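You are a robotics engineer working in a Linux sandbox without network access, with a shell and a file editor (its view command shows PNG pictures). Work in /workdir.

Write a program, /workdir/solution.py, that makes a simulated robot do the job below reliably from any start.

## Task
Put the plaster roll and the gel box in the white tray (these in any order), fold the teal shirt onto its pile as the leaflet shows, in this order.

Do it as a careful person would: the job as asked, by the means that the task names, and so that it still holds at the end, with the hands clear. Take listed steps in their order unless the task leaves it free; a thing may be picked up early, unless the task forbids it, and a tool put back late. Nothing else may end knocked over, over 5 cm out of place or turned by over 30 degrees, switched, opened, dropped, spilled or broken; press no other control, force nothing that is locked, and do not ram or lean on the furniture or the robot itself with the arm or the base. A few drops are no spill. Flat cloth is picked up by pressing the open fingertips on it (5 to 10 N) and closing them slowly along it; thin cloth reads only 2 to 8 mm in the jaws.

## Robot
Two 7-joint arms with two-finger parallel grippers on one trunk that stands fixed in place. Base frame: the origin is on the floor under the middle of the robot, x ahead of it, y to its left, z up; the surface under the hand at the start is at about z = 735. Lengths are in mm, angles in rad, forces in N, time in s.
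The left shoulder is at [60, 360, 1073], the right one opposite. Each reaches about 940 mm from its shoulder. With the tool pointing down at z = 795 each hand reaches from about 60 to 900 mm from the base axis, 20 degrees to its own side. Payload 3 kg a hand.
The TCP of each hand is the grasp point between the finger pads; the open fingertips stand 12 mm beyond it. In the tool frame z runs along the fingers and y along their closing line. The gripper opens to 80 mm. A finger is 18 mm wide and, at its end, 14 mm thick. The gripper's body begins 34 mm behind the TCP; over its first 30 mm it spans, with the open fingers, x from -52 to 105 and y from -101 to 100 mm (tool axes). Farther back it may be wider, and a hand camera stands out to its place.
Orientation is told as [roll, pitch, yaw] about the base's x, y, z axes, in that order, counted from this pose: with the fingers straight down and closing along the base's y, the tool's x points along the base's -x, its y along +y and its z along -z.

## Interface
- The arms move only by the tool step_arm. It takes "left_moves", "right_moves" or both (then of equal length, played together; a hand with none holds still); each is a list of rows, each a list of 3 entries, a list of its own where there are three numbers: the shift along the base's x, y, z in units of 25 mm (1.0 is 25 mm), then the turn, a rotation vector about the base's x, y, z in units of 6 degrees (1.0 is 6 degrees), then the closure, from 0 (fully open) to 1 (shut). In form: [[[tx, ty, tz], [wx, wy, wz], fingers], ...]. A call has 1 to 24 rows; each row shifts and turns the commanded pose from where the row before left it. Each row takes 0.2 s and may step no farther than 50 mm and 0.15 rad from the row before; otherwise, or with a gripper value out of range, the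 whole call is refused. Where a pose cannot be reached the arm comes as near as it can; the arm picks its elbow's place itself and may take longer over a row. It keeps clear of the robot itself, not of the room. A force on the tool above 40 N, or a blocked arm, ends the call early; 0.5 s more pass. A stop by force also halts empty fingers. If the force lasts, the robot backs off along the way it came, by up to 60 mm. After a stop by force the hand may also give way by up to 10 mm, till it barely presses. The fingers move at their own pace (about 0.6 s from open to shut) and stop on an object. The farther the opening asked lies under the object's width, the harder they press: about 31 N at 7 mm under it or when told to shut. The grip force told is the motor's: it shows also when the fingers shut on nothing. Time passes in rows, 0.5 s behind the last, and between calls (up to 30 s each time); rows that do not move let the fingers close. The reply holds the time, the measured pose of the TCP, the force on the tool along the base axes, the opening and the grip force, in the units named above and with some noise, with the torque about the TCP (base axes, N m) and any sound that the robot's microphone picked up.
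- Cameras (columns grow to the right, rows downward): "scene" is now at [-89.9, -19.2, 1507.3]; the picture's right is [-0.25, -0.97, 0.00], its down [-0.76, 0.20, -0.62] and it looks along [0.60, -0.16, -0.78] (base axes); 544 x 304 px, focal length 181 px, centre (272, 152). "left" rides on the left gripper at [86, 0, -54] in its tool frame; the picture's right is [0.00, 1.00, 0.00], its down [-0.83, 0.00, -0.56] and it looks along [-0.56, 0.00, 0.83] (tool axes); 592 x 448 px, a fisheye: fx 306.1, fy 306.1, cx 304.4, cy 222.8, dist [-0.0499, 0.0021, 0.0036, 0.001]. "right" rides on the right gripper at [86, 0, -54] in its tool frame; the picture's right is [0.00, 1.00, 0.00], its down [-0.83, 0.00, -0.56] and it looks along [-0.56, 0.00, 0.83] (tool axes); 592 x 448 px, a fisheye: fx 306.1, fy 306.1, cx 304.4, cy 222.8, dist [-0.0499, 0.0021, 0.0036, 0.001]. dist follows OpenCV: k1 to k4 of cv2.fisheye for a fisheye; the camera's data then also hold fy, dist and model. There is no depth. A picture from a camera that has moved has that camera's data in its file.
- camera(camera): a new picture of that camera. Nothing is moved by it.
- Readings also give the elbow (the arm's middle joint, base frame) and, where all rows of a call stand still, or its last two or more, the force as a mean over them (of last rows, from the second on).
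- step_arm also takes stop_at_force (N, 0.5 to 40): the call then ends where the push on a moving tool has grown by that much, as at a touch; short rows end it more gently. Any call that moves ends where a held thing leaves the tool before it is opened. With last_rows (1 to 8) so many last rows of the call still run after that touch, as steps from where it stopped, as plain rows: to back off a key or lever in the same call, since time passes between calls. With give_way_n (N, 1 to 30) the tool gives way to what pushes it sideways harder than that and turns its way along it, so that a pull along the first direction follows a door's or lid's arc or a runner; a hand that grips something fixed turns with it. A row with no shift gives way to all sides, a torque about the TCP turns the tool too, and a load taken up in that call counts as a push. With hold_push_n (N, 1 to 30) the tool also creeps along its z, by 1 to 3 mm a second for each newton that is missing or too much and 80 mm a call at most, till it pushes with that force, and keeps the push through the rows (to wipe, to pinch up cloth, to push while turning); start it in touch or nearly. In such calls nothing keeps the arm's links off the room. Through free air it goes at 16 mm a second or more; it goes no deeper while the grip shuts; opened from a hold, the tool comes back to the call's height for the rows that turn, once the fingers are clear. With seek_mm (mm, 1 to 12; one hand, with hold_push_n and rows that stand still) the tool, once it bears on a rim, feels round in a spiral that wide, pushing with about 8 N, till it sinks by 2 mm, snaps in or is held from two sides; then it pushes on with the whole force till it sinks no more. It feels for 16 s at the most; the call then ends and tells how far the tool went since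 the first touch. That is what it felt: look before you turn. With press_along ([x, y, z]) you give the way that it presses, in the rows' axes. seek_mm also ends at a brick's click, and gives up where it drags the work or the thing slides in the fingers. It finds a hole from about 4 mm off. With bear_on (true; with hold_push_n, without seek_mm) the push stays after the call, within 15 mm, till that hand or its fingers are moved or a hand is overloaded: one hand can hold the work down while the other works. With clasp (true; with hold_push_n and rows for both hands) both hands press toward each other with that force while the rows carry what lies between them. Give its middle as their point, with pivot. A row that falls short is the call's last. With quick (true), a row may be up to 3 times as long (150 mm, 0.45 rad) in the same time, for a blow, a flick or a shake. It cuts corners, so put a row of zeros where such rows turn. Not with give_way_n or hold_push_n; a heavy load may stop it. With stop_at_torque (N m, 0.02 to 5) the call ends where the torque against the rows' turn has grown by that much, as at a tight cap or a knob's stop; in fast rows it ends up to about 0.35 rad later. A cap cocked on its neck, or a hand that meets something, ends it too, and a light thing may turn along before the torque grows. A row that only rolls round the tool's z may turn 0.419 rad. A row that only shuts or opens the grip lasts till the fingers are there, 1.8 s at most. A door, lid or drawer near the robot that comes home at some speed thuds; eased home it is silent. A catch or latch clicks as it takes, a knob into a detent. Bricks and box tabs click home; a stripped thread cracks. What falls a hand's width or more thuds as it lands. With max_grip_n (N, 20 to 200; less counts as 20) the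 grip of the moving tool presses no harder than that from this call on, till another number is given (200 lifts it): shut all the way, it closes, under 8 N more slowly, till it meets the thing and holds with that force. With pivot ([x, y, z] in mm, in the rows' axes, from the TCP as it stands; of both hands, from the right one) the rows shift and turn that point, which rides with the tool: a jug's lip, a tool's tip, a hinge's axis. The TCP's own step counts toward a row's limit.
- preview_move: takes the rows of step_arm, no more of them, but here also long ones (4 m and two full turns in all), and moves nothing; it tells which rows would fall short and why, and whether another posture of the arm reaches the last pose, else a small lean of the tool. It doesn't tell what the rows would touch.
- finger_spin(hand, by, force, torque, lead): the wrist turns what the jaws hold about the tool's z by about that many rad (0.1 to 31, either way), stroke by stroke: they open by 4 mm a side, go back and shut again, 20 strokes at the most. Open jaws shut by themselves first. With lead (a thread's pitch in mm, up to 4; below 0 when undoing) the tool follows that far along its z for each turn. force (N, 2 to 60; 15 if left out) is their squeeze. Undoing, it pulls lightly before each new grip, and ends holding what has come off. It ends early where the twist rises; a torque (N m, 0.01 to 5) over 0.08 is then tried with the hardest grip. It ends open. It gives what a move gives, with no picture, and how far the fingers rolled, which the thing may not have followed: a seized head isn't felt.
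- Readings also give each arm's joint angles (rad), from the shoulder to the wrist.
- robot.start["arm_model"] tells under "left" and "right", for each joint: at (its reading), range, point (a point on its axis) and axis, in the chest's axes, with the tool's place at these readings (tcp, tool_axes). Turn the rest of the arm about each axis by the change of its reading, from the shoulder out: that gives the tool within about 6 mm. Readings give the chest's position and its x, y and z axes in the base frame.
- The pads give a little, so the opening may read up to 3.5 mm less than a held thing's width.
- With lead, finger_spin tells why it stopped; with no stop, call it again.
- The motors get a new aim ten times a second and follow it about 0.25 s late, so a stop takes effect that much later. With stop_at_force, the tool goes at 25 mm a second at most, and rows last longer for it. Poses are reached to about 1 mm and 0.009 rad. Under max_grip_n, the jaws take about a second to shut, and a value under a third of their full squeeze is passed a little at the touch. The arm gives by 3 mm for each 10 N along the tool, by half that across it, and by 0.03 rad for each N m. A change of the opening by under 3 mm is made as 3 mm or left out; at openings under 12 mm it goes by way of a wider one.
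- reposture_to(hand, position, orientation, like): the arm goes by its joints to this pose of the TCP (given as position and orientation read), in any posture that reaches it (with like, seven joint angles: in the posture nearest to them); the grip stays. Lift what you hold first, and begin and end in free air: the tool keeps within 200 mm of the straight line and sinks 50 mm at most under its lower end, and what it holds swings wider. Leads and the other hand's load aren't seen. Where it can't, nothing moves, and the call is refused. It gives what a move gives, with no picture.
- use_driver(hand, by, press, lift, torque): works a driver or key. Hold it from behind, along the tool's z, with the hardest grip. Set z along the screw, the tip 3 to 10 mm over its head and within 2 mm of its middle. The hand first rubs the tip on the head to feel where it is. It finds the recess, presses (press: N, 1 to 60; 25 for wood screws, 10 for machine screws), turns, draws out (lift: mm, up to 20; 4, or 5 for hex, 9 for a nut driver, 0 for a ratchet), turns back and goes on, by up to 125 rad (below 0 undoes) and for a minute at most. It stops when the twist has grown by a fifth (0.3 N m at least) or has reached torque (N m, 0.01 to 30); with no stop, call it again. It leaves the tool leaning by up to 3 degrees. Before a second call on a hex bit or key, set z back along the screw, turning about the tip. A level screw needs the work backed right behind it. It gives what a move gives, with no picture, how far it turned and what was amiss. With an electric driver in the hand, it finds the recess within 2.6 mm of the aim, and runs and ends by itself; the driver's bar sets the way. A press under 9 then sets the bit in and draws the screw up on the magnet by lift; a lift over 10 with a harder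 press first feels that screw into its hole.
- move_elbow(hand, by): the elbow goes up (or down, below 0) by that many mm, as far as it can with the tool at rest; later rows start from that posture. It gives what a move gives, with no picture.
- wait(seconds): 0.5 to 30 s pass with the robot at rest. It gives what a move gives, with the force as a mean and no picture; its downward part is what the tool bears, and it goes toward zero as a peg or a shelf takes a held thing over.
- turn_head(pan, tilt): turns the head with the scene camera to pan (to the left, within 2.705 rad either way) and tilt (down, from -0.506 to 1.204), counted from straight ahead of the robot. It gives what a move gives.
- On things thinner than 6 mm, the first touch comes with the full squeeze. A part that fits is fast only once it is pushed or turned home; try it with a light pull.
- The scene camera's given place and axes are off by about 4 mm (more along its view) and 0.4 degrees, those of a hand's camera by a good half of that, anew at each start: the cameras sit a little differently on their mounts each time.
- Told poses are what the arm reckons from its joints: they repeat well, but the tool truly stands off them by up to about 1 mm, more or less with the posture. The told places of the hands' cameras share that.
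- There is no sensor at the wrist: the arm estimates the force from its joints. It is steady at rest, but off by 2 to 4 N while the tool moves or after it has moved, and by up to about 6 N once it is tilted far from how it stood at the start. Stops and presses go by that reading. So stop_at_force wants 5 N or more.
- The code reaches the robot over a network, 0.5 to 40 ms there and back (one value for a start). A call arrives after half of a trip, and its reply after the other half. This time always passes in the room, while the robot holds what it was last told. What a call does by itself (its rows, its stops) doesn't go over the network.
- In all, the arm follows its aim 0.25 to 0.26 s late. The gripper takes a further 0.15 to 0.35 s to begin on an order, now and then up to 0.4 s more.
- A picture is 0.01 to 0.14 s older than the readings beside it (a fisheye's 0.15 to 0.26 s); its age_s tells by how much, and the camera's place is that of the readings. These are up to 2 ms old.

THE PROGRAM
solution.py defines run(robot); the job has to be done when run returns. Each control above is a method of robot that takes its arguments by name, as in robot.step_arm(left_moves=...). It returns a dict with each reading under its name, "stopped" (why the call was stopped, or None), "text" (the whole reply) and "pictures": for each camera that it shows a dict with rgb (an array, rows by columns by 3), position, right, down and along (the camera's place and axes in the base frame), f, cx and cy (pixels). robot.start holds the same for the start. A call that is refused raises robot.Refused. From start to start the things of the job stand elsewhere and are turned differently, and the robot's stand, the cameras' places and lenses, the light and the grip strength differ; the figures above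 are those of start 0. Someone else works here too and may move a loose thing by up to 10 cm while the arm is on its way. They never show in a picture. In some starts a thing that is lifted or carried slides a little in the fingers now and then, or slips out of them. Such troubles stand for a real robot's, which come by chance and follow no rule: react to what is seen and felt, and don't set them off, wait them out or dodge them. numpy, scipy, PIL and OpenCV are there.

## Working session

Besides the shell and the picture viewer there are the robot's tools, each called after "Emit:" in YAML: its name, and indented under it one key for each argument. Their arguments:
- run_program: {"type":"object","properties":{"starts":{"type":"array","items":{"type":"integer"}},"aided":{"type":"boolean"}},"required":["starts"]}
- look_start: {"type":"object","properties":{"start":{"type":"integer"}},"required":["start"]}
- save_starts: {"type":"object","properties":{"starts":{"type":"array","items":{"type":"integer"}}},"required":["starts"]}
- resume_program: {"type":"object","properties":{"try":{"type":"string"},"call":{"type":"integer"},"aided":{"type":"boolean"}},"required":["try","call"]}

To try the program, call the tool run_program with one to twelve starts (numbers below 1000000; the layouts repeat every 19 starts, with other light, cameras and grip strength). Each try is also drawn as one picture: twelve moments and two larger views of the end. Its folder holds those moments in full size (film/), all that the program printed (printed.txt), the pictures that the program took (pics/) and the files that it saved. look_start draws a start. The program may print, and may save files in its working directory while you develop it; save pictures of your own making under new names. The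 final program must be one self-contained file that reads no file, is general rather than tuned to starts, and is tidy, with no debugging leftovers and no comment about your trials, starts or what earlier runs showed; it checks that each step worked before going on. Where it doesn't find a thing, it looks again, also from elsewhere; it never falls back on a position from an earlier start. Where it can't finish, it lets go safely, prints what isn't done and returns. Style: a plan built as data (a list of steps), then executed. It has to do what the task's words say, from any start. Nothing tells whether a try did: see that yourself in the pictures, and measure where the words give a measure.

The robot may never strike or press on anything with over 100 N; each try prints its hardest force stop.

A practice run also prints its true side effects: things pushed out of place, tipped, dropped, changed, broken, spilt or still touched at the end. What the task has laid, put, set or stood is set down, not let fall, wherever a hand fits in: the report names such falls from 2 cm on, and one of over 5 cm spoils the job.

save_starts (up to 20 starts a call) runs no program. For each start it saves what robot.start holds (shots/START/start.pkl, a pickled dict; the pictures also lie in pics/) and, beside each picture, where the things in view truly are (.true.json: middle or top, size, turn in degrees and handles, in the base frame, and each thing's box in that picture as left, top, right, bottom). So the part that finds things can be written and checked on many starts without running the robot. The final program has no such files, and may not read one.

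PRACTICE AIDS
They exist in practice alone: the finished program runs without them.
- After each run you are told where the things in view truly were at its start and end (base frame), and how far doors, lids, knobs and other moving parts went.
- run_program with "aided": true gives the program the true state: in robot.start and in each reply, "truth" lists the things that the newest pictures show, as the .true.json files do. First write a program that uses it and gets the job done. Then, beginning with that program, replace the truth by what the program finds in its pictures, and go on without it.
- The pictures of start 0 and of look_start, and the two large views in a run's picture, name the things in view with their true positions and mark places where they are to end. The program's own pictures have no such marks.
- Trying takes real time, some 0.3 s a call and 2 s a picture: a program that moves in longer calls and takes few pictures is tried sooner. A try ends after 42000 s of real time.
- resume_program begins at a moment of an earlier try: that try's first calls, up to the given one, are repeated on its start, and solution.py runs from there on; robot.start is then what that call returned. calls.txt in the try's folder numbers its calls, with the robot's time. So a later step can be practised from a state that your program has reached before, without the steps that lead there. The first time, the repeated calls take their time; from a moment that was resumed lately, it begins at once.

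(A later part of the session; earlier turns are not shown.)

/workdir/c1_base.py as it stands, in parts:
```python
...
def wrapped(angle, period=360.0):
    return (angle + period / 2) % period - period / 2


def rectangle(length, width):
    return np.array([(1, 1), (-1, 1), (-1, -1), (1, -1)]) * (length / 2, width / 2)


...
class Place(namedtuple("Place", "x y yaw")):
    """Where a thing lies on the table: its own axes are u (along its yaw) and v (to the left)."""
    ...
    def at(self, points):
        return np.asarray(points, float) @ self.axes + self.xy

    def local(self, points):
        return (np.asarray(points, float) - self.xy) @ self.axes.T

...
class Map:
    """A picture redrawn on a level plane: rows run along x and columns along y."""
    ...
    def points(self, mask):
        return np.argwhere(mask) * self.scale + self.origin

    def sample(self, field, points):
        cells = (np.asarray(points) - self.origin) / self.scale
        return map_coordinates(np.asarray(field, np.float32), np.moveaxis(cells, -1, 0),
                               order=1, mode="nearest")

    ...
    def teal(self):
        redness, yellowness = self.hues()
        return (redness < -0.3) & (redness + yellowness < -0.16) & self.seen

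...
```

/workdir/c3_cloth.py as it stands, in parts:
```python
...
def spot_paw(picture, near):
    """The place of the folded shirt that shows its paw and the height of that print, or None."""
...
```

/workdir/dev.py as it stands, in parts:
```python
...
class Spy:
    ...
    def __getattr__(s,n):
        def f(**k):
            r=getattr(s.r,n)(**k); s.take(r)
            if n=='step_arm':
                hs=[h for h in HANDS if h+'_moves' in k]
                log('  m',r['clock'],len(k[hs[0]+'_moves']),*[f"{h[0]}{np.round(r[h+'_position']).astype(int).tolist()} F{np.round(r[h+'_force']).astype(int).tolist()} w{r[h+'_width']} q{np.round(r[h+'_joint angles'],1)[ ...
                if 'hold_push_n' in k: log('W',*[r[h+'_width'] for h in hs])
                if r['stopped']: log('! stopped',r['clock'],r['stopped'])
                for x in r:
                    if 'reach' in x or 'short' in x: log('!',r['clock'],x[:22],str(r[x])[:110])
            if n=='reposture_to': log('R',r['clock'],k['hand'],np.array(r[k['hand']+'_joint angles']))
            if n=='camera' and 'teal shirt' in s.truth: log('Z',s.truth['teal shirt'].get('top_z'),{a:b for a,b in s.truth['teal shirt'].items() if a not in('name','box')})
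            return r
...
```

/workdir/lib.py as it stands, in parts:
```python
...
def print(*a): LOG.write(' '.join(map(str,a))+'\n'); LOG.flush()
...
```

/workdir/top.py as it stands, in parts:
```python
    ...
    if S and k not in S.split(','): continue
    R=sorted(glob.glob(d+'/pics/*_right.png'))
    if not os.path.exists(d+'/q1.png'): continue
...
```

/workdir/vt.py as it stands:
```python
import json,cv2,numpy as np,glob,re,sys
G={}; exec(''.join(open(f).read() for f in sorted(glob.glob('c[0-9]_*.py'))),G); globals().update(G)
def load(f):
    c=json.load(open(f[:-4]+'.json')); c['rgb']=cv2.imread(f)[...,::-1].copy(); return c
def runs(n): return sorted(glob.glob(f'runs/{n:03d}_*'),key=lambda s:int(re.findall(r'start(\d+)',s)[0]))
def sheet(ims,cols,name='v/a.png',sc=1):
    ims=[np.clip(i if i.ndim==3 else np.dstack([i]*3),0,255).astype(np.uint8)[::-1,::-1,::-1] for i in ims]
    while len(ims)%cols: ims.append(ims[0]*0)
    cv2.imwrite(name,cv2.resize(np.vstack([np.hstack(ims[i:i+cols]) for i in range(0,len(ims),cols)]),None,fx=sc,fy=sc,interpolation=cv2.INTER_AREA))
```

Emit:
run_program:
  starts: [304,305,307,309,312,313,315,317,318,320,321,322]

```text
start 304: the program ran to its end; ended at 180 s after 101 calls; force stops 0; side effects: none; picture: runs/017_start304/film.png
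truly, at the start (base frame, mm): plaster roll middle [738.0, 117.0, 747.0], turned 5.0 degrees; shirt tray top [575.0, 210.0, 739.0], turned -83.0 degrees; gel box middle [467.0, 51.0, 748.0], turned -35.0 degrees; teal shirt middle [661.0, -200.0, 737.0], its own corners (two of the hem, then the upper outer ends) [[429.0, -367.0, 737.0], [430.0, -34.0, 737.0], [776.0, 52.0, 738.0], [776.0, -453.0, 738.0]], the middle of its top edge [864.0, -200.0, 737.0], 100% lying open; white tray middle [575.0, 210.0, 750.0], turned -83.0 degrees; red tape gun middle [589.0, 404.0, 764.0], turned 10.0 degrees; brown carton right wall middle [555.0, 610.0, 739.0], turned to 2.0 degrees (shut 90.0, open 0.0); brown carton right top flap middle [638.0, 610.0, 739.0], turned to -0.0 degrees (shut 90.0, open 0.0)
truly, at the end (base frame, mm): plaster roll middle [615.0, 211.0, 751.0], turned 12.0 degrees; shirt tray top [575.0, 210.0, 739.0], turned -83.0 degrees; gel box middle [541.0, 198.0, 752.0], turned -83.0 degrees; teal shirt middle [573.0, -564.0, 791.0], its own corners (two of the hem, then the upper outer ends) [[647.0, -555.0, 781.0], [650.0, -607.0, 782.0], [620.0, -529.0, 804.0], [595.0, -619.0, 788.0]], the middle of its top edge [695.0, -584.0, 782.0], 28% lying open; folded teal shirt middle [596.0, -560.0, 766.0], turned -97.0 degrees; folded teal shirt middle [593.0, -574.0, 745.0], turned -99.0 degrees; red tape gun middle [589.0, 404.0, 764.0], turned 10.0 degrees; white tray middle [575.0, 210.0, 750.0], turned -83.0 degrees; leaflet middle [884.0, -737.0, 868.0], turned -101.0 degrees; brown carton right bottom flap middle [473.0, 610.0, 739.0], turned to -0.0 degrees (shut 90.0, open 0.0); brown carton right wall middle [555.0, 610.0, 739.0], turned to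 2.0 degrees (shut 90.0, open 0.0); brown carton back bottom flap middle [469.0, 640.0, 746.0], turned to 0.0 degrees (shut 90.0, open 0.0); brown carton back wall middle [555.0, 640.0, 746.0], turned to 178.0 degrees (shut 90.0, open 0.0)
truly, parts that move: brown carton right wall turns from 90 (shut) to 0 (open) degrees: 2 at the start, 2 to 2 on the way, 2 at the end; brown carton right top flap turns from 90 (shut) to 0 (open) degrees: -0 at the start, -0 to -0 on the way, -0 at the end; brown carton right bottom flap turns from 90 (shut) to 0 (open) degrees: -0 at the start, -0 to -0 on the way, -0 at the end; brown carton back top flap turns from 90 (shut) to 0 (open) degrees: 0 at the start, 0 to 0 on the way, 0 at the end; brown carton back wall turns from 90 (shut) to 0 (open) degrees: 178 at the start, 178 to 178 on the way, 178 at the end; brown carton back bottom flap turns from 90 (shut) to 0 (open) degrees: 0 at the start, 0 to 0 on the way, 0 at the end
The roll and the box are in the tray, and the shirt lies folded on its pile.

start 305: the program ran to its end; ended at 187 s after 99 calls; force stops 0; side effects: none; picture: runs/017_start305/film.png
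truly, at the start (base frame, mm): plaster roll middle [553.0, -22.0, 747.0], turned -94.0 degrees; shirt tray top [586.0, 109.0, 739.0], turned -88.0 degrees; gel box middle [543.0, -94.0, 748.0], turned 16.0 degrees; teal shirt middle [661.0, -300.0, 737.0], its own corners (two of the hem, then the upper outer ends) [[429.0, -467.0, 737.0], [430.0, -134.0, 737.0], [776.0, -48.0, 738.0], [776.0, -553.0, 738.0]], the middle of its top edge [864.0, -300.0, 737.0], 100% lying open; white tray middle [586.0, 109.0, 750.0], turned -88.0 degrees; red tape gun middle [589.0, 304.0, 764.0], turned 10.0 degrees
truly, at the end (base frame, mm): plaster roll middle [625.0, 112.0, 751.0], turned -42.0 degrees; shirt tray top [586.0, 109.0, 739.0], turned -88.0 degrees; gel box middle [555.0, 108.0, 752.0], turned -88.0 degrees; teal shirt middle [536.0, -718.0, 791.0], its own corners (two of the hem, then the upper outer ends) [[628.0, -676.0, 785.0], [612.0, -740.0, 780.0], [539.0, -684.0, 790.0], [568.0, -774.0, 787.0]], the middle of its top edge [659.0, -680.0, 786.0], 27% lying open; folded teal shirt middle [556.0, -722.0, 766.0], turned -77.0 degrees; folded teal shirt middle [558.0, -724.0, 745.0], turned -80.0 degrees; red tape gun middle [589.0, 304.0, 764.0], turned 10.0 degrees; brown carton right bottom flap middle [473.0, 510.0, 739.0], turned to -0.0 degrees (shut 90.0, open 0.0); leaflet middle [867.0, -818.0, 868.0], turned -99.0 degrees; brown carton back bottom flap middle [469.0, 540.0, 746.0], turned to 0.0 degrees (shut 90.0, open 0.0); brown carton right wall middle [555.0, 510.0, 739.0], turned to 2.0 degrees (shut 90.0, open 0.0); brown carton back wall middle [555.0, 540.0, 746.0], turned to 178.0 degrees (shut 90.0, open 0.0); white tray middle [586.0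, 109.0, 750.0], turned -88.0 degrees; brown carton right top flap middle [638.0, 510.0, 739.0], turned to -0.0 degrees (shut 90.0, open 0.0); brown carton back top flap middle [641.0, 540.0, 746.0], turned to 0.0 degrees (shut 90.0, open 0.0)
truly, parts that move: brown carton right wall turns from 90 (shut) to 0 (open) degrees: 2 at the start, 2 to 2 on the way, 2 at the end; brown carton back top flap turns from 90 (shut) to 0 (open) degrees: 0 at the start, 0 to 0 on the way, 0 at the end; brown carton back wall turns from 90 (shut) to 0 (open) degrees: 178 at the start, 178 to 178 on the way, 178 at the end; brown carton right bottom flap turns from 90 (shut) to 0 (open) degrees: -0 at the start, -0 to -0 on the way, -0 at the end; brown carton back bottom flap turns from 90 (shut) to 0 (open) degrees: 0 at the start, 0 to 0 on the way, 0 at the end; brown carton right top flap turns from 90 (shut) to 0 (open) degrees: -0 at the start, -0 to -0 on the way, -0 at the end
The roll and the box are in the tray, and the shirt lies folded on its pile.

start 307: the program ran to its end; ended at 194 s after 100 calls; force stops 0; side effects: none; picture: runs/017_start307/film.png
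truly, at the start (base frame, mm): plaster roll middle [546.0, 47.0, 747.0], turned -104.0 degrees; shirt tray top [555.0, 173.0, 739.0], turned -93.0 degrees; gel box middle [636.0, 40.0, 748.0], turned -162.0 degrees; teal shirt middle [711.0, -200.0, 737.0], its own corners (two of the hem, then the upper outer ends) [[479.0, -367.0, 737.0], [480.0, -34.0, 737.0], [826.0, 52.0, 738.0], [826.0, -453.0, 738.0]], the middle of its top edge [914.0, -200.0, 737.0], 100% lying open; white tray middle [555.0, 173.0, 750.0], turned -93.0 degrees; red tape gun middle [639.0, 404.0, 764.0], turned 10.0 degrees; folded teal shirt middle [644.0, -560.0, 766.0], turned -89.0 degrees; folded teal shirt middle [643.0, -569.0, 745.0], turned -91.0 degrees
truly, at the end (base frame, mm): plaster roll middle [595.0, 169.0, 751.0], turned -58.0 degrees; shirt tray top [555.0, 173.0, 739.0], turned -93.0 degrees; gel box middle [523.0, 172.0, 752.0], turned 87.0 degrees; teal shirt middle [621.0, -566.0, 792.0], its own corners (two of the hem, then the upper outer ends) [[707.0, -523.0, 787.0], [704.0, -594.0, 780.0], [650.0, -510.0, 797.0], [650.0, -608.0, 791.0]], the middle of its top edge [747.0, -550.0, 792.0], 27% lying open; folded teal shirt middle [644.0, -560.0, 766.0], turned -89.0 degrees; folded teal shirt middle [643.0, -569.0, 745.0], turned -91.0 degrees; white tray middle [555.0, 173.0, 750.0], turned -93.0 degrees; leaflet middle [936.0, -712.0, 868.0], turned -103.0 degrees; red tape gun middle [639.0, 404.0, 764.0], turned 10.0 degrees; brown carton right bottom flap middle [523.0, 610.0, 739.0], turned to -0.0 degrees (shut 90.0, open 0.0); brown carton back bottom flap middle [519.0, 640.0, 746.0], turned to 0.0 degrees (shut 90.0, open 0.0); brown carton right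 wall middle [605.0, 610.0, 739.0], turned to 2.0 degrees (shut 90.0, open 0.0)
truly, parts that move: brown carton right wall turns from 90 (shut) to 0 (open) degrees: 2 at the start, 2 to 2 on the way, 2 at the end; brown carton right bottom flap turns from 90 (shut) to 0 (open) degrees: -0 at the start, -0 to -0 on the way, -0 at the end; brown carton back bottom flap turns from 90 (shut) to 0 (open) degrees: 0 at the start, 0 to 0 on the way, 0 at the end
The roll and the box are in the tray, and the shirt lies folded on its pile.

start 309: the program ran to its end; ended at 204 s after 101 calls; force stops 0; side effects: none; picture: runs/017_start309/film.png
truly, at the start (base frame, mm): plaster roll middle [537.0, 46.0, 747.0], turned -126.0 degrees; shirt tray top [546.0, 180.0, 739.0], turned -86.0 degrees; gel box middle [766.0, 127.0, 748.0], turned -107.0 degrees; teal shirt middle [711.0, -200.0, 737.0], its own corners (two of the hem, then the upper outer ends) [[479.0, -367.0, 737.0], [480.0, -34.0, 737.0], [826.0, 52.0, 738.0], [826.0, -453.0, 738.0]], the middle of its top edge [914.0, -200.0, 737.0], 100% lying open; white tray middle [546.0, 180.0, 750.0], turned -86.0 degrees; red tape gun middle [639.0, 404.0, 764.0], turned 10.0 degrees
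truly, at the end (base frame, mm): plaster roll middle [585.0, 179.0, 751.0], turned -122.0 degrees; shirt tray top [546.0, 180.0, 739.0], turned -86.0 degrees; gel box middle [516.0, 172.0, 752.0], turned -86.0 degrees; teal shirt middle [614.0, -592.0, 792.0], its own corners (two of the hem, then the upper outer ends) [[697.0, -600.0, 781.0], [671.0, -644.0, 785.0], [668.0, -562.0, 802.0], [621.0, -648.0, 792.0]], the middle of its top edge [723.0, -653.0, 794.0], 28% lying open; folded teal shirt middle [639.0, -604.0, 766.0], turned -118.0 degrees; folded teal shirt middle [632.0, -606.0, 745.0], turned -120.0 degrees; white tray middle [546.0, 180.0, 750.0], turned -86.0 degrees; leaflet middle [948.0, -719.0, 868.0], turned -101.0 degrees; red tape gun middle [639.0, 404.0, 764.0], turned 10.0 degrees; brown carton right bottom flap middle [523.0, 610.0, 739.0], turned to -0.0 degrees (shut 90.0, open 0.0); brown carton back bottom flap middle [519.0, 640.0, 746.0], turned to 0.0 degrees (shut 90.0, open 0.0); brown carton right wall middle [605.0, 610.0, 739.0], turned to 2.0 degrees (shut 90.0, open 0.0)
truly, parts that move: brown carton right wall turns from 90 (shut) to 0 (open) degrees: 2 at the start, 2 to 2 on the way, 2 at the end; brown carton right top flap turns from 90 (shut) to 0 (open) degrees: -0 at the start, -0 to -0 on the way, -0 at the end; brown carton right bottom flap turns from 90 (shut) to 0 (open) degrees: -0 at the start, -0 to -0 on the way, -0 at the end; brown carton back bottom flap turns from 90 (shut) to 0 (open) degrees: 0 at the start, 0 to 0 on the way, 0 at the end
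The roll and the box are in the tray, and the shirt lies folded on its pile.

start 312: the program ran to its end; ended at 191 s after 102 calls; force stops 0; side effects: none; picture: runs/017_start312/film.png
truly, at the start (base frame, mm): plaster roll middle [389.0, -2.0, 747.0], turned -107.0 degrees; shirt tray top [466.0, 133.0, 739.0], turned -75.0 degrees; gel box middle [484.0, 6.0, 748.0], turned -7.0 degrees; teal shirt middle [611.0, -250.0, 737.0], its own corners (two of the hem, then the upper outer ends) [[379.0, -417.0, 737.0], [380.0, -84.0, 737.0], [726.0, 2.0, 738.0], [726.0, -503.0, 738.0]], the middle of its top edge [814.0, -250.0, 737.0], 100% lying open; white tray middle [466.0, 133.0, 750.0], turned -75.0 degrees; red tape gun middle [539.0, 354.0, 764.0], turned 10.0 degrees; folded teal shirt middle [500.0, -582.0, 766.0], turned -95.0 degrees; folded teal shirt middle [498.0, -595.0, 745.0], turned -97.0 degrees
truly, at the end (base frame, mm): plaster roll middle [504.0, 142.0, 751.0], turned -122.0 degrees; shirt tray top [466.0, 133.0, 739.0], turned -75.0 degrees; gel box middle [438.0, 125.0, 752.0], turned -75.0 degrees; teal shirt middle [478.0, -574.0, 792.0], its own corners (two of the hem, then the upper outer ends) [[541.0, -555.0, 785.0], [552.0, -617.0, 783.0], [501.0, -512.0, 794.0], [508.0, -615.0, 791.0]], the middle of its top edge [608.0, -589.0, 778.0], 29% lying open; folded teal shirt middle [500.0, -582.0, 766.0], turned -95.0 degrees; folded teal shirt middle [498.0, -595.0, 745.0], turned -97.0 degrees; red tape gun middle [539.0, 354.0, 764.0], turned 10.0 degrees; white tray middle [466.0, 133.0, 750.0], turned -75.0 degrees; leaflet middle [793.0, -755.0, 868.0], turned -102.0 degrees; brown carton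 right bottom flap middle [423.0, 560.0, 739.0], turned to -0.0 degrees (shut 90.0, open 0.0); brown carton right wall middle [505.0, 560.0, 739.0], turned to 2.0 degrees (shut 90.0, open 0.0); brown carton back bottom flap middle [419.0, 590.0, 746.0], turned to 0.0 degrees (shut 90.0, open 0.0); brown carton back wall middle [505.0, 590.0, 746.0], turned to 178.0 degrees (shut 90.0, open 0.0); brown carton right top flap middle [588.0, 560.0, 739.0], turned to -0.0 degrees (shut 90.0, open 0.0); brown carton back top flap middle [591.0, 590.0, 746.0], turned to 0.0 degrees (shut 90.0, open 0.0)
truly, parts that move: brown carton right wall turns from 90 (shut) to 0 (open) degrees: 2 at the start, 2 to 2 on the way, 2 at the end; brown carton right bottom flap turns from 90 (shut) to 0 (open) degrees: -0 at the start, -0 to -0 on the way, -0 at the end; brown carton back wall turns from 90 (shut) to 0 (open) degrees: 178 at the start, 178 to 178 on the way, 178 at the end; brown carton back bottom flap turns from 90 (shut) to 0 (open) degrees: 0 at the start, 0 to 0 on the way, 0 at the end; brown carton right top flap turns from 90 (shut) to 0 (open) degrees: -0 at the start, -0 to -0 on the way, -0 at the end; brown carton back top flap turns from 90 (shut) to 0 (open) degrees: 0 at the start, 0 to 0 on the way, 0 at the end
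The roll and the box are in the tray, and the shirt lies folded on its pile.

start 313: the program ran to its end; ended at 190 s after 100 calls; force stops 0; side effects: none; picture: runs/017_start313/film.png
truly, at the start (base frame, mm): plaster roll middle [577.0, -14.0, 747.0], turned -118.0 degrees; shirt tray top [521.0, 130.0, 739.0], turned -94.0 degrees; gel box middle [621.0, -92.0, 748.0], turned 0.0 degrees; teal shirt middle [661.0, -300.0, 737.0], its own corners (two of the hem, then the upper outer ends) [[430.0, -467.0, 737.0], [430.0, -134.0, 737.0], [776.0, -48.0, 738.0], [776.0, -552.0, 738.0]], the middle of its top edge [864.0, -300.0, 737.0], 100% lying open; red tape gun middle [589.0, 304.0, 764.0], turned 10.0 degrees; white tray middle [521.0, 130.0, 750.0], turned -94.0 degrees; folded teal shirt middle [550.0, -680.0, 766.0], turned -81.0 degrees; folded teal shirt middle [552.0, -683.0, 745.0], turned -84.0 degrees; brown carton right top flap middle [637.0, 510.0, 739.0], turned to -0.0 degrees (shut 90.0, open 0.0); brown carton right wall middle [555.0, 510.0, 739.0], turned to 2.0 degrees (shut 90.0, open 0.0)
truly, at the end (base frame, mm): plaster roll middle [560.0, 122.0, 751.0], turned -123.0 degrees; shirt tray top [521.0, 129.0, 739.0], turned -94.0 degrees; gel box middle [489.0, 128.0, 752.0], turned -94.0 degrees; teal shirt middle [518.0, -685.0, 789.0], its own corners (two of the hem, then the upper outer ends) [[594.0, -635.0, 781.0], [604.0, -704.0, 779.0], [542.0, -626.0, 797.0], [558.0, -733.0, 787.0]], the middle of its top edge [645.0, -664.0, 778.0], 28% lying open; folded teal shirt middle [550.0, -680.0, 766.0], turned -81.0 degrees; folded teal shirt middle [552.0, -683.0, 745.0], turned -84.0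 degrees; red tape gun middle [589.0, 304.0, 764.0], turned 10.0 degrees; brown carton right bottom flap middle [473.0, 510.0, 739.0], turned to -0.0 degrees (shut 90.0, open 0.0); brown carton back bottom flap middle [469.0, 540.0, 746.0], turned to 0.0 degrees (shut 90.0, open 0.0); white tray middle [521.0, 129.0, 750.0], turned -94.0 degrees; brown carton right wall middle [555.0, 510.0, 739.0], turned to 2.0 degrees (shut 90.0, open 0.0); brown carton back wall middle [555.0, 540.0, 746.0], turned to 178.0 degrees (shut 90.0, open 0.0); leaflet middle [897.0, -804.0, 868.0], turned -104.0 degrees; brown carton right top flap middle [637.0, 510.0, 739.0], turned to -0.0 degrees (shut 90.0, open 0.0); brown carton back top flap middle [641.0, 540.0, 746.0], turned to 0.0 degrees (shut 90.0, open 0.0)
truly, parts that move: brown carton right top flap turns from 90 (shut) to 0 (open) degrees: -0 at the start, -0 to -0 on the way, -0 at the end; brown carton right wall turns from 90 (shut) to 0 (open) degrees: 2 at the start, 2 to 2 on the way, 2 at the end; brown carton back wall turns from 90 (shut) to 0 (open) degrees: 178 at the start, 178 to 178 on the way, 178 at the end; brown carton back top flap turns from 90 (shut) to 0 (open) degrees: 0 at the start, 0 to 0 on the way, 0 at the end; brown carton back bottom flap turns from 90 (shut) to 0 (open) degrees: 0 at the start, 0 to 0 on the way, 0 at the end; brown carton right bottom flap turns from 90 (shut) to 0 (open) degrees: -0 at the start, -0 to -0 on the way, -0 at the end
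The roll and the box are in the tray, and the shirt lies folded on its pile.

start 315: the program ran to its end; ended at 204 s after 101 calls; force stops 0; side effects: none; picture: runs/017_start315/film.png
truly, at the start (base frame, mm): plaster roll middle [410.0, -15.0, 747.0], turned -83.0 degrees; shirt tray top [514.0, 152.0, 739.0], turned -101.0 degrees; gel box middle [495.0, -24.0, 748.0], turned -13.0 degrees; teal shirt middle [611.0, -250.0, 737.0], its own corners (two of the hem, then the upper outer ends) [[379.0, -417.0, 737.0], [380.0, -84.0, 737.0], [726.0, 2.0, 738.0], [726.0, -503.0, 738.0]], the middle of its top edge [814.0, -250.0, 737.0], 100% lying open; white tray middle [514.0, 152.0, 750.0], turned -101.0 degrees; red tape gun middle [539.0, 354.0, 764.0], turned 10.0 degrees; folded teal shirt middle [502.0, -600.0, 766.0], turned -95.0 degrees; folded teal shirt middle [500.0, -613.0, 745.0], turned -98.0 degrees
truly, at the end (base frame, mm): plaster roll middle [551.0, 143.0, 751.0], turned -94.0 degrees; shirt tray top [514.0, 152.0, 739.0], turned -101.0 degrees; gel box middle [484.0, 157.0, 752.0], turned -101.0 degrees; teal shirt middle [474.0, -605.0, 791.0], its own corners (two of the hem, then the upper outer ends) [[575.0, -568.0, 781.0], [550.0, -637.0, 778.0], [513.0, -591.0, 795.0], [495.0, -656.0, 796.0]], the middle of its top edge [596.0, -620.0, 781.0], 27% lying open; folded teal shirt middle [502.0, -600.0, 766.0], turned -95.0 degrees; folded teal shirt middle [500.0, -613.0, 745.0], turned -98.0 degrees; red tape gun middle [539.0, 354.0, 764.0], turned 10.0 degrees; white tray middle [514.0, 152.0, 750.0], turned -101.0 degrees; brown carton right bottom flap middle [423.0, 560.0, 739.0], turned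 to -0.0 degrees (shut 90.0, open 0.0); brown carton right wall middle [505.0, 560.0, 739.0], turned to 2.0 degrees (shut 90.0, open 0.0); brown carton back bottom flap middle [419.0, 590.0, 746.0], turned to 0.0 degrees (shut 90.0, open 0.0); brown carton back wall middle [505.0, 590.0, 746.0], turned to 178.0 degrees (shut 90.0, open 0.0); brown carton right top flap middle [588.0, 560.0, 739.0], turned to -0.0 degrees (shut 90.0, open 0.0); leaflet middle [868.0, -745.0, 868.0], turned -104.0 degrees; brown carton back top flap middle [591.0, 590.0, 746.0], turned to 0.0 degrees (shut 90.0, open 0.0)
truly, parts that move: brown carton right top flap turns from 90 (shut) to 0 (open) degrees: -0 at the start, -0 to -0 on the way, -0 at the end; brown carton right wall turns from 90 (shut) to 0 (open) degrees: 2 at the start, 2 to 2 on the way, 2 at the end; brown carton back top flap turns from 90 (shut) to 0 (open) degrees: 0 at the start, 0 to 0 on the way, 0 at the end; brown carton back wall turns from 90 (shut) to 0 (open) degrees: 178 at the start, 178 to 178 on the way, 178 at the end; brown carton back bottom flap turns from 90 (shut) to 0 (open) degrees: 0 at the start, 0 to 0 on the way, 0 at the end; brown carton right bottom flap turns from 90 (shut) to 0 (open) degrees: -0 at the start, -0 to -0 on the way, -0 at the end
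The roll and the box are in the tray, and the shirt lies folded on its pile.

start 317: the program ran to its end; ended at 213 s after 112 calls; force stops 0; side effects: none; picture: runs/017_start317/film.png
truly, at the start (base frame, mm): plaster roll middle [391.0, 203.0, 747.0], turned -87.0 degrees; shirt tray top [445.0, 320.0, 739.0], turned -94.0 degrees; gel box middle [498.0, 169.0, 748.0], turned -9.0 degrees; teal shirt middle [611.0, -100.0, 737.0], its own corners (two of the hem, then the upper outer ends) [[380.0, -267.0, 737.0], [380.0, 66.0, 737.0], [726.0, 152.0, 738.0], [726.0, -352.0, 738.0]], the middle of its top edge [814.0, -100.0, 737.0], 100% lying open; white tray middle [445.0, 320.0, 750.0], turned -94.0 degrees; red tape gun middle [539.0, 504.0, 764.0], turned 10.0 degrees; folded teal shirt middle [515.0, -518.0, 766.0], turned -86.0 degrees; folded teal shirt middle [517.0, -524.0, 745.0], turned -88.0 degrees
truly, at the end (base frame, mm): plaster roll middle [485.0, 311.0, 751.0], turned 19.0 degrees; shirt tray top [445.0, 320.0, 739.0], turned -94.0 degrees; gel box middle [414.0, 317.0, 752.0], turned -95.0 degrees; teal shirt middle [485.0, -515.0, 790.0], its own corners (two of the hem, then the upper outer ends) [[566.0, -479.0, 781.0], [567.0, -568.0, 783.0], [515.0, -450.0, 801.0], [513.0, -581.0, 799.0]], the middle of its top edge [613.0, -502.0, 778.0], 28% lying open; folded teal shirt middle [515.0, -518.0, 766.0], turned -86.0 degrees; folded teal shirt middle [517.0, -524.0, 745.0], turned -88.0 degrees; white tray middle [445.0, 320.0, 750.0], turned -94.0 degrees; red tape gun middle [539.0, 504.0, 764.0], turned 10.0 degrees; leaflet middle [828.0, -615.0, 868.0], turned -102.0 degrees
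truly, parts that move: brown carton back wall turns from 90 (shut) to 0 (open) degrees: 178 at the start, 178 to 178 on the way, 178 at the end; brown carton back bottom flap turns from 90 (shut) to 0 (open) degrees: 0 at the start, 0 to 0 on the way, 0 at the end; brown carton back top flap turns from 90 (shut) to 0 (open) degrees: 0 at the start, 0 to 0 on the way, 0 at the end
The roll and the box are in the tray, and the shirt lies folded on its pile.

start 318: the program ran to its end; ended at 187 s after 102 calls; force stops 0; side effects: none; picture: runs/017_start318/film.png
truly, at the start (base frame, mm): plaster roll middle [474.0, 72.0, 747.0], turned -81.0 degrees; shirt tray top [588.0, 247.0, 739.0], turned -69.0 degrees; gel box middle [619.0, 104.0, 748.0], turned -4.0 degrees; teal shirt middle [611.0, -150.0, 737.0], its own corners (two of the hem, then the upper outer ends) [[379.0, -317.0, 737.0], [380.0, 16.0, 737.0], [726.0, 102.0, 738.0], [726.0, -403.0, 738.0]], the middle of its top edge [814.0, -150.0, 737.0], 100% lying open; white tray middle [588.0, 247.0, 750.0], turned -69.0 degrees; red tape gun middle [539.0, 454.0, 764.0], turned 10.0 degrees
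truly, at the end (base frame, mm): plaster roll middle [624.0, 260.0, 751.0], turned -60.0 degrees; shirt tray top [588.0, 247.0, 739.0], turned -69.0 degrees; gel box middle [558.0, 235.0, 752.0], turned -70.0 degrees; teal shirt middle [479.0, -548.0, 792.0], its own corners (two of the hem, then the upper outer ends) [[570.0, -553.0, 787.0], [547.0, -598.0, 782.0], [520.0, -512.0, 800.0], [508.0, -596.0, 792.0]], the middle of its top edge [606.0, -554.0, 778.0], 27% lying open; folded teal shirt middle [512.0, -554.0, 766.0], turned -96.0 degrees; folded teal shirt middle [509.0, -567.0, 745.0], turned -98.0 degrees; red tape gun middle [539.0, 454.0, 764.0], turned 10.0 degrees; white tray middle [588.0, 247.0, 750.0], turned -69.0 degrees; leaflet middle [839.0, -690.0, 868.0], turned -111.0 degrees; brown carton right bottom flap middle [423.0, 660.0, 739.0], turned to -0.0 degrees (shut 90.0, open 0.0); brown carton right wall middle [505.0, 660.0, 739.0], turned to 2.0 degrees (shut 90.0, open 0.0)
truly, parts that move: brown carton back top flap turns from 90 (shut) to 0 (open) degrees: 0 at the start, 0 to 0 on the way, 0 at the end; brown carton back wall turns from 90 (shut) to 0 (open) degrees: 178 at the start, 178 to 178 on the way, 178 at the end; brown carton right bottom flap turns from 90 (shut) to 0 (open) degrees: -0 at the start, -0 to -0 on the way, -0 at the end; brown carton right wall turns from 90 (shut) to 0 (open) degrees: 2 at the start, 2 to 2 on the way, 2 at the end
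The roll and the box are in the tray, and the shirt lies folded on its pile.

start 320: the program ran to its end; ended at 187 s after 102 calls; force stops 0; side effects: none; picture: runs/017_start320/film.png
truly, at the start (base frame, mm): plaster roll middle [383.0, -93.0, 747.0], turned -111.0 degrees; shirt tray top [539.0, 89.0, 739.0], turned -102.0 degrees; gel box middle [485.0, -40.0, 748.0], turned 19.0 degrees; teal shirt middle [611.0, -300.0, 737.0], its own corners (two of the hem, then the upper outer ends) [[380.0, -467.0, 737.0], [380.0, -134.0, 737.0], [726.0, -48.0, 738.0], [726.0, -552.0, 738.0]], the middle of its top edge [814.0, -300.0, 737.0], 100% lying open; white tray middle [539.0, 89.0, 750.0], turned -102.0 degrees; red tape gun middle [539.0, 304.0, 764.0], turned 10.0 degrees; folded teal shirt middle [513.0, -670.0, 766.0], turned -104.0 degrees; folded teal shirt middle [509.0, -680.0, 745.0], turned -106.0 degrees
truly, at the end (base frame, mm): plaster roll middle [578.0, 80.0, 751.0], turned -124.0 degrees; shirt tray top [539.0, 89.0, 739.0], turned -102.0 degrees; gel box middle [509.0, 94.0, 752.0], turned -102.0 degrees; teal shirt middle [495.0, -664.0, 791.0], its own corners (two of the hem, then the upper outer ends) [[564.0, -657.0, 783.0], [554.0, -726.0, 782.0], [544.0, -635.0, 795.0], [517.0, -729.0, 796.0]], the middle of its top edge [619.0, -687.0, 797.0], 28% lying open; folded teal shirt middle [513.0, -670.0, 766.0], turned -104.0 degrees; folded teal shirt middle [509.0, -680.0, 745.0], turned -106.0 degrees; red tape gun middle [539.0, 304.0, 764.0], turned 10.0 degrees; brown carton right bottom flap middle [423.0, 510.0, 739.0], turned to -0.0 degrees (shut 90.0, open 0.0); brown carton right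 wall middle [505.0, 510.0, 739.0], turned to 2.0 degrees (shut 90.0, open 0.0); brown carton back bottom flap middle [419.0, 540.0, 746.0], turned to 0.0 degrees (shut 90.0, open 0.0); brown carton back wall middle [505.0, 540.0, 746.0], turned to 178.0 degrees (shut 90.0, open 0.0); brown carton right top flap middle [587.0, 510.0, 739.0], turned to -0.0 degrees (shut 90.0, open 0.0); brown carton back top flap middle [591.0, 540.0, 746.0], turned to 0.0 degrees (shut 90.0, open 0.0); leaflet middle [836.0, -848.0, 868.0], turned -96.0 degrees; white tray middle [539.0, 89.0, 750.0], turned -102.0 degrees
truly, parts that move: brown carton right top flap turns from 90 (shut) to 0 (open) degrees: -0 at the start, -0 to -0 on the way, -0 at the end; brown carton right wall turns from 90 (shut) to 0 (open) degrees: 2 at the start, 2 to 2 on the way, 2 at the end; brown carton right bottom flap turns from 90 (shut) to 0 (open) degrees: -0 at the start, -0 to -0 on the way, -0 at the end; brown carton back wall turns from 90 (shut) to 0 (open) degrees: 178 at the start, 178 to 178 on the way, 178 at the end; brown carton back bottom flap turns from 90 (shut) to 0 (open) degrees: 0 at the start, 0 to 0 on the way, 0 at the end; brown carton back top flap turns from 90 (shut) to 0 (open) degrees: 0 at the start, 0 to 0 on the way, 0 at the end
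The roll and the box are in the tray, and the shirt lies folded on its pile.

start 321: the program ran to its end; ended at 203 s after 111 calls; force stops 0; side effects: none; picture: runs/017_start321/film.png
truly, at the start (base frame, mm): plaster roll middle [392.0, -26.0, 747.0], turned -53.0 degrees; shirt tray top [536.0, 88.0, 739.0], turned -97.0 degrees; gel box middle [488.0, -30.0, 748.0], turned -17.0 degrees; teal shirt middle [611.0, -300.0, 737.0], its own corners (two of the hem, then the upper outer ends) [[380.0, -467.0, 737.0], [380.0, -134.0, 737.0], [726.0, -48.0, 738.0], [726.0, -552.0, 738.0]], the middle of its top edge [814.0, -300.0, 737.0], 100% lying open; white tray middle [536.0, 88.0, 750.0], turned -97.0 degrees; red tape gun middle [539.0, 304.0, 764.0], turned 10.0 degrees
truly, at the end (base frame, mm): plaster roll middle [573.0, 82.0, 751.0], turned -60.0 degrees; shirt tray top [536.0, 88.0, 739.0], turned -97.0 degrees; gel box middle [505.0, 90.0, 752.0], turned -97.0 degrees; teal shirt middle [464.0, -728.0, 789.0], its own corners (two of the hem, then the upper outer ends) [[547.0, -682.0, 781.0], [539.0, -791.0, 782.0], [492.0, -670.0, 793.0], [488.0, -785.0, 791.0]], the middle of its top edge [595.0, -737.0, 778.0], 29% lying open; folded teal shirt middle [496.0, -729.0, 766.0], turned -93.0 degrees; folded teal shirt middle [494.0, -741.0, 745.0], turned -96.0 degrees; red tape gun middle [539.0, 304.0, 764.0], turned 10.0 degrees; brown carton right bottom flap middle [423.0, 510.0, 739.0], turned to -0.0 degrees (shut 90.0, open 0.0); brown carton right wall middle [505.0, 510.0, 739.0], turned to 2.0 degrees (shut 90.0, open 0.0); brown carton back bottom flap middle [419.0, 540.0, 746.0], turned to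 0.0 degrees (shut 90.0, open 0.0); leaflet middle [811.0, -861.0, 868.0], turned -101.0 degrees; brown carton back wall middle [505.0, 540.0, 746.0], turned to 178.0 degrees (shut 90.0, open 0.0); brown carton right top flap middle [587.0, 510.0, 739.0], turned to -0.0 degrees (shut 90.0, open 0.0); brown carton back top flap middle [591.0, 540.0, 746.0], turned to 0.0 degrees (shut 90.0, open 0.0); white tray middle [536.0, 88.0, 750.0], turned -97.0 degrees
truly, parts that move: brown carton right top flap turns from 90 (shut) to 0 (open) degrees: -0 at the start, -0 to -0 on the way, -0 at the end; brown carton right wall turns from 90 (shut) to 0 (open) degrees: 2 at the start, 2 to 2 on the way, 2 at the end; brown carton right bottom flap turns from 90 (shut) to 0 (open) degrees: -0 at the start, -0 to -0 on the way, -0 at the end; brown carton back wall turns from 90 (shut) to 0 (open) degrees: 178 at the start, 178 to 178 on the way, 178 at the end; brown carton back bottom flap turns from 90 (shut) to 0 (open) degrees: 0 at the start, 0 to 0 on the way, 0 at the end; brown carton back top flap turns from 90 (shut) to 0 (open) degrees: 0 at the start, 0 to 0 on the way, 0 at the end
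The roll and the box are in the tray, and the shirt lies folded on its pile.

start 322: the program ran to its end; ended at 198 s after 100 calls; force stops 0; side effects: none; picture: runs/017_start322/film.png
truly, at the start (base frame, mm): plaster roll middle [550.0, 55.0, 747.0], turned -92.0 degrees; shirt tray top [594.0, 188.0, 739.0], turned -63.0 degrees; gel box middle [648.0, 34.0, 748.0], turned 1.0 degrees; teal shirt middle [711.0, -200.0, 737.0], its own corners (two of the hem, then the upper outer ends) [[479.0, -367.0, 737.0], [480.0, -34.0, 737.0], [826.0, 52.0, 738.0], [826.0, -453.0, 738.0]], the middle of its top edge [914.0, -200.0, 737.0], 100% lying open; white tray middle [594.0, 188.0, 750.0], turned -63.0 degrees; red tape gun middle [639.0, 404.0, 764.0], turned 10.0 degrees; brown carton right wall middle [605.0, 610.0, 739.0], turned to 2.0 degrees (shut 90.0, open 0.0); brown carton right bottom flap middle [523.0, 610.0, 739.0], turned to -0.0 degrees (shut 90.0, open 0.0); folded teal shirt middle [620.0, -598.0, 766.0], turned -98.0 degrees; brown carton right top flap middle [688.0, 610.0, 739.0], turned to -0.0 degrees (shut 90.0, open 0.0)
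truly, at the end (base frame, mm): plaster roll middle [630.0, 206.0, 751.0], turned -4.0 degrees; shirt tray top [595.0, 188.0, 739.0], turned -63.0 degrees; gel box middle [565.0, 175.0, 752.0], turned -63.0 degrees; teal shirt middle [591.0, -590.0, 790.0], its own corners (two of the hem, then the upper outer ends) [[677.0, -576.0, 784.0], [662.0, -643.0, 784.0], [620.0, -535.0, 796.0], [614.0, -650.0, 787.0]], the middle of its top edge [717.0, -607.0, 778.0], 28% lying open; folded teal shirt middle [619.0, -598.0, 766.0], turned -98.0 degrees; folded teal shirt middle [617.0, -612.0, 745.0], turned -100.0 degrees; white tray middle [595.0, 188.0, 750.0], turned -63.0 degrees; red tape gun middle [639.0, 404.0, 764.0], turned 10.0 degrees; leaflet middle [929.0, -742.0, 868.0], turned -107.0 degrees; brown carton right bottom flap middle [523.0, 610.0, 739.0], turned to -0.0 degrees (shut 90.0, open 0.0); brown carton back bottom flap middle [519.0, 640.0, 746.0], turned to 0.0 degrees (shut 90.0, open 0.0); brown carton right wall middle [605.0, 610.0, 739.0], turned to 2.0 degrees (shut 90.0, open 0.0)
truly, parts that move: brown carton right wall turns from 90 (shut) to 0 (open) degrees: 2 at the start, 2 to 2 on the way, 2 at the end; brown carton right bottom flap turns from 90 (shut) to 0 (open) degrees: -0 at the start, -0 to -0 on the way, -0 at the end; brown carton right top flap turns from 90 (shut) to 0 (open) degrees: -0 at the start, -0 to -0 on the way, -0 at the end; brown carton back wall turns from 90 (shut) to 0 (open) degrees: 178 at the start, 178 to 178 on the way, 178 at the end; brown carton back top flap turns from 90 (shut) to 0 (open) degrees: 0 at the start, 0 to 0 on the way, 0 at the end; brown carton back bottom flap turns from 90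 (shut) to 0 (open) degrees: 0 at the start, 0 to 0 on the way, 0 at the end
The roll and the box are in the tray, and the shirt lies folded on its pile.
```

```bash
cd /workdir
cat > top2.py <<'E'
# top2.py RUN : final top view of an unaided run in the pile's true frame; prints edges
from vt import *
import os
PILES={0:(596,-560,-7),1:(556,-722,13),2:(530,-563,-10),3:(644,-560,1),4:(558,-556,2),5:(639,-604,-28),6:(581,-552,4),7:(528,-509,-3),8:(500,-582,-5),9:(550,-680,9),10:(552,-592,-5),11:(502,-600,-5),12:(536,-660,14),13:(515,-518,4),14:(512,-554,-6),15:(563,-511,-8),16:(513,-670,-14),17:(496,-729,-3),18:(620,-598,-8)}
cells=[]; S=os.environ.get('S'); sc=float(os.environ.get('SC',1))
for d in runs(int(sys.argv[1])):
    k=re.findall(r'start(\d+)',d)[0]
    if S and k not in S.split(','): continue
    R=sorted(glob.glob(d+'/pics/*_right.png'))
    p=load(R[int(os.environ.get('I',-1))]); v=Map(p,float(os.environ.get('Z',790)),np.array(p['position'][:2]),400)
    Q=Place(*PILES[int(k)%19])
    g=np.dstack(np.meshgrid(np.arange(-160,160.),np.arange(-135,135.),indexing='ij')); P=Q.at(g)
    im=np.dstack([v.sample(v.rgb[...,c],P) for c in range(3)]); im=np.clip(255*(im/np.percentile(im,97)*.9)**.7,0,255).astype(np.uint8).copy()
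    for m,c in((0,(255,0,0)),(25,(0,0,255)),(-25,(0,0,255))): cv2.rectangle(im,(135-94-m,160-114-m),(135+94+m,160+114+m),c,1)
    im=im[::-1,::-1,::-1].copy(); cv2.putText(im,k,(3,14),0,.5,(0,0,255),1)
    cells.append(im)
n=int(os.environ.get('C',4))
while len(cells)%n: cells.append(cells[0]*0)
cv2.imwrite('v/a.png',cv2.resize(np.vstack([np.hstack(cells[i:i+n]) for i in range(0,len(cells),n)]),None,fx=sc,fy=sc,interpolation=cv2.INTER_AREA))
E
python3 top2.py 17; ls runs/017_start304 runs/017_start304/film
```

```text
runs/017_start304:
calls.txt
film
film.png
pics
printed.txt
solution.py

runs/017_start304/film:
00_0s.png
01_11s.png
02_29s.png
03_41s.png
04_56s.png
05_74s.png
06_89s.png
07_110s.png
08_125s.png
09_139s.png
10_171s.png
11_180s.png
```

View /workdir/v/a.png

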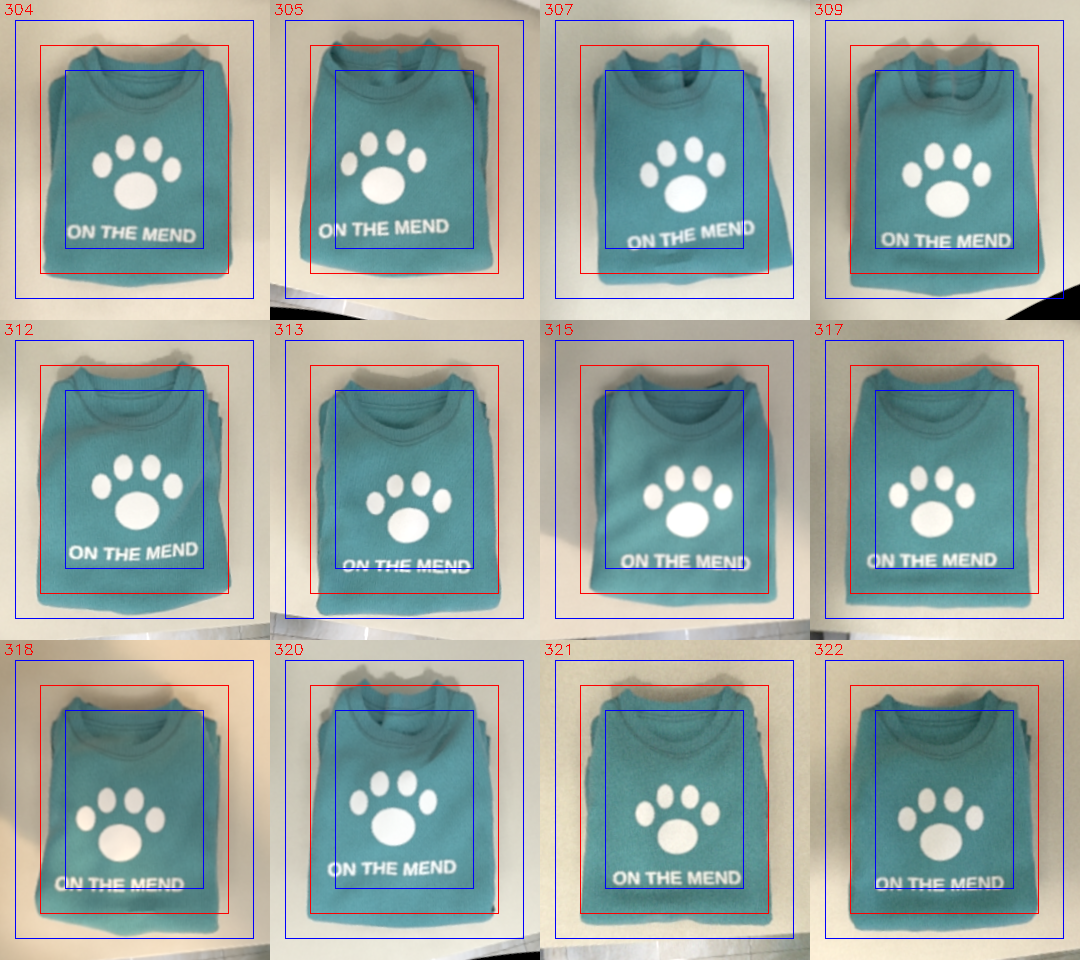

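```bash
cd /workdir; cat >> top2.py <<'E'
print('start  left right collar fold (edge minus pile edge, outward +)  | width length | max corner | widths at u=-90,0,60')
for d in runs(int(sys.argv[1])):
    k=re.findall(r'start(\d+)',d)[0]
    if S and k not in S.split(','): continue
    p=load(sorted(glob.glob(d+'/pics/*_right.png'))[-1]); v=Map(p,790,np.array(p['position'][:2]),400); Q=Place(*PILES[int(k)%19])
    P=Q.local(v.points(v.teal())); P=P[(abs(P)<160).all(1)]
    lo,hi=np.percentile(P,[.05,99.95],axis=0)
    w=[np.ptp(P[abs(P[:,0]-u)<2][:,1]) for u in(-90,0,60)]; c=[(lambda a:(a.max()+a.min())/2)(P[abs(P[:,0]-u)<2][:,1]) for u in(-90,0,60)]
    f=spot_paw(p,Q.xy)
    print(k,*np.round([hi[1]-94.5,-lo[1]-94.5,hi[0]-114.5,-lo[0]-114.5]).astype(int),'|',*np.round([hi[1]-lo[1],hi[0]-lo[0]]).astype(int),'| w',*np.round(w).astype(int),'c',*np.round(c).astype(int),'| paw',f and (np.round(Q.local(f[0].xy)).astype(int),round(wrapped(f[0].yaw-Q.yaw)),round(f[1])))
E
python3 top2.py 17; for s in 317 321; do echo == $s; cut -c1-110 runs/017_start$s/calls.txt | sed -n 1,48p | awk '{printf "%s %s %s | ", $1,$2,$3} END{print ""}'; done; head -c 600 runs/017_start317/calls.txt
```

```text
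start  left right collar fold (edge minus pile edge, outward +)  | width length | max corner | widths at u=-90,0,60
304 -6 1 -7 11 | 184 233 | w 184 176 177 c -3 -7 -4 | paw (array([14, -4]), -5, 808)
305 8 -9 1 2 | 188 232 | w 189 175 171 c 9 7 3 | paw (array([20, 22]), 2, 802)
307 -15 22 0 9 | 195 238 | w 190 173 169 c -20 -8 -4 | paw (array([12, -4]), 8, 803)
309 -1 3 -8 20 | 191 241 | w 191 173 173 c -2 0 0 | paw (array([ 7, -4]), -1, 809)
312 2 -1 -1 19 | 190 246 | w 190 180 176 c 1 5 1 | paw (array([14, -2]), -1, 814)
313 -8 0 -13 20 | 180 236 | w 177 175 167 c -4 -1 1 | paw (array([ 0, -3]), 1, 793)
315 -13 6 -13 10 | 182 226 | w 181 178 169 c -10 -10 -4 | paw (array([  6, -13]), -1, 806)
317 3 -11 -6 12 | 181 235 | w 182 175 170 c 7 6 3 | paw (array([ 7, 13]), -1, 794)
318 2 -11 -17 19 | 180 231 | w 179 167 164 c 8 0 -1 | paw (array([ 3, 13]), -2, 807)
320 1 -6 2 12 | 185 243 | w 185 176 170 c 3 1 0 | paw (array([19, 10]), 0, 808)
321 -3 0 -5 9 | 187 233 | w 185 179 166 c -2 -3 -1 | paw (array([ 9, -3]), -1, 788)
322 -1 -3 -11 15 | 185 234 | w 185 177 172 c 1 3 1 | paw (array([4, 4]), 0, 799)
== 317
1 2.7 s | 2 5.0 s | 3 5.0 s | 4 7.2 s | 5 7.3 s | 6 9.7 s | 7 9.7 s | 8 12.1 s | 9 12.1 s | 10 14.3 s | 11 14.3 s | 12 19.3 s | 13 19.3 s | 14 20.3 s | 15 22.4 s | 16 23.8 s | 17 28.3 s | 18 30.7 s | 19 31.9 s | 20 33.0 s | 21 35.5 s | 22 35.5 s | 23 37.3 s | 24 37.3 s | 25 39.8 s | 26 39.9 s | 27 40.8 s | 28 43.0 s | 29 44.2 s | 30 48.4 s | 31 50.8 s | 32 51.9 s | 33 53.0 s | 34 56.9 s | 35 56.9 s | 36 59.3 s | 37 59.3 s | 38 61.8 s | 39 61.8 s | 40 63.7 s | 41 63.7 s | 42 65.6 s | 43 69.0 s | 44 69.1 s | 45 72.2 s | 46 72.2 s | 47 73.5 s | 48 81.4 s | 
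== 321
1 0.9 s | 2 2.9 s | 3 2.9 s | 4 4.5 s | 5 4.5 s | 6 7.4 s | 7 7.4 s | 8 8.4 s | 9 10.5 s | 10 11.8 s | 11 14.3 s | 12 16.4 s | 13 17.5 s | 14 18.6 s | 15 20.9 s | 16 20.9 s | 17 22.6 s | 18 22.7 s | 19 25.4 s | 20 25.4 s | 21 26.6 s | 22 28.7 s | 23 29.9 s | 24 33.6 s | 25 35.7 s | 26 36.8 s | 27 38.0 s | 28 42.1 s | 29 42.1 s | 30 43.9 s | 31 43.9 s | 32 46.4 s | 33 49.1 s | 34 49.1 s | 35 53.4 s | 36 53.4 s | 37 54.7 s | 38 58.2 s | 39 62.4 s | 40 65.2 s | 41 67.1 s | 42 70.0 s | 43 72.8 s | 44 72.8 s | 45 74.5 s | 46 74.5 s | 47 76.6 s | 48 76.6 s | 
1 2.7 s step_arm
2 5.0 s step_arm
3 5.0 s camera
4 7.2 s step_arm
5 7.3 s camera
6 9.7 s step_arm
7 9.7 s camera
8 12.1 s step_arm
9 12.1 s camera
10 14.3 s step_arm
11 14.3 s camera
12 19.3 s step_arm
13 19.3 s camera
14 20.3 s step_arm
15 22.4 s step_arm
16 23.8 s step_arm
17 28.3 s step_arm
18 30.7 s step_arm
19 31.9 s step_arm
20 33.0 s step_arm
21 35.5 s step_arm
22 35.5 s camera
23 37.3 s step_arm
24 37.3 s camera
25 39.8 s step_arm
26 39.9 s camera
27 40.8 s step_arm
28 43.0 s step_arm
29 44.2 s step_arm
30 48.4 s step_arm
31 50.8 s step_arm
32 51.9 s step_arm
33 53.0 s step_arm
34 56.9
```

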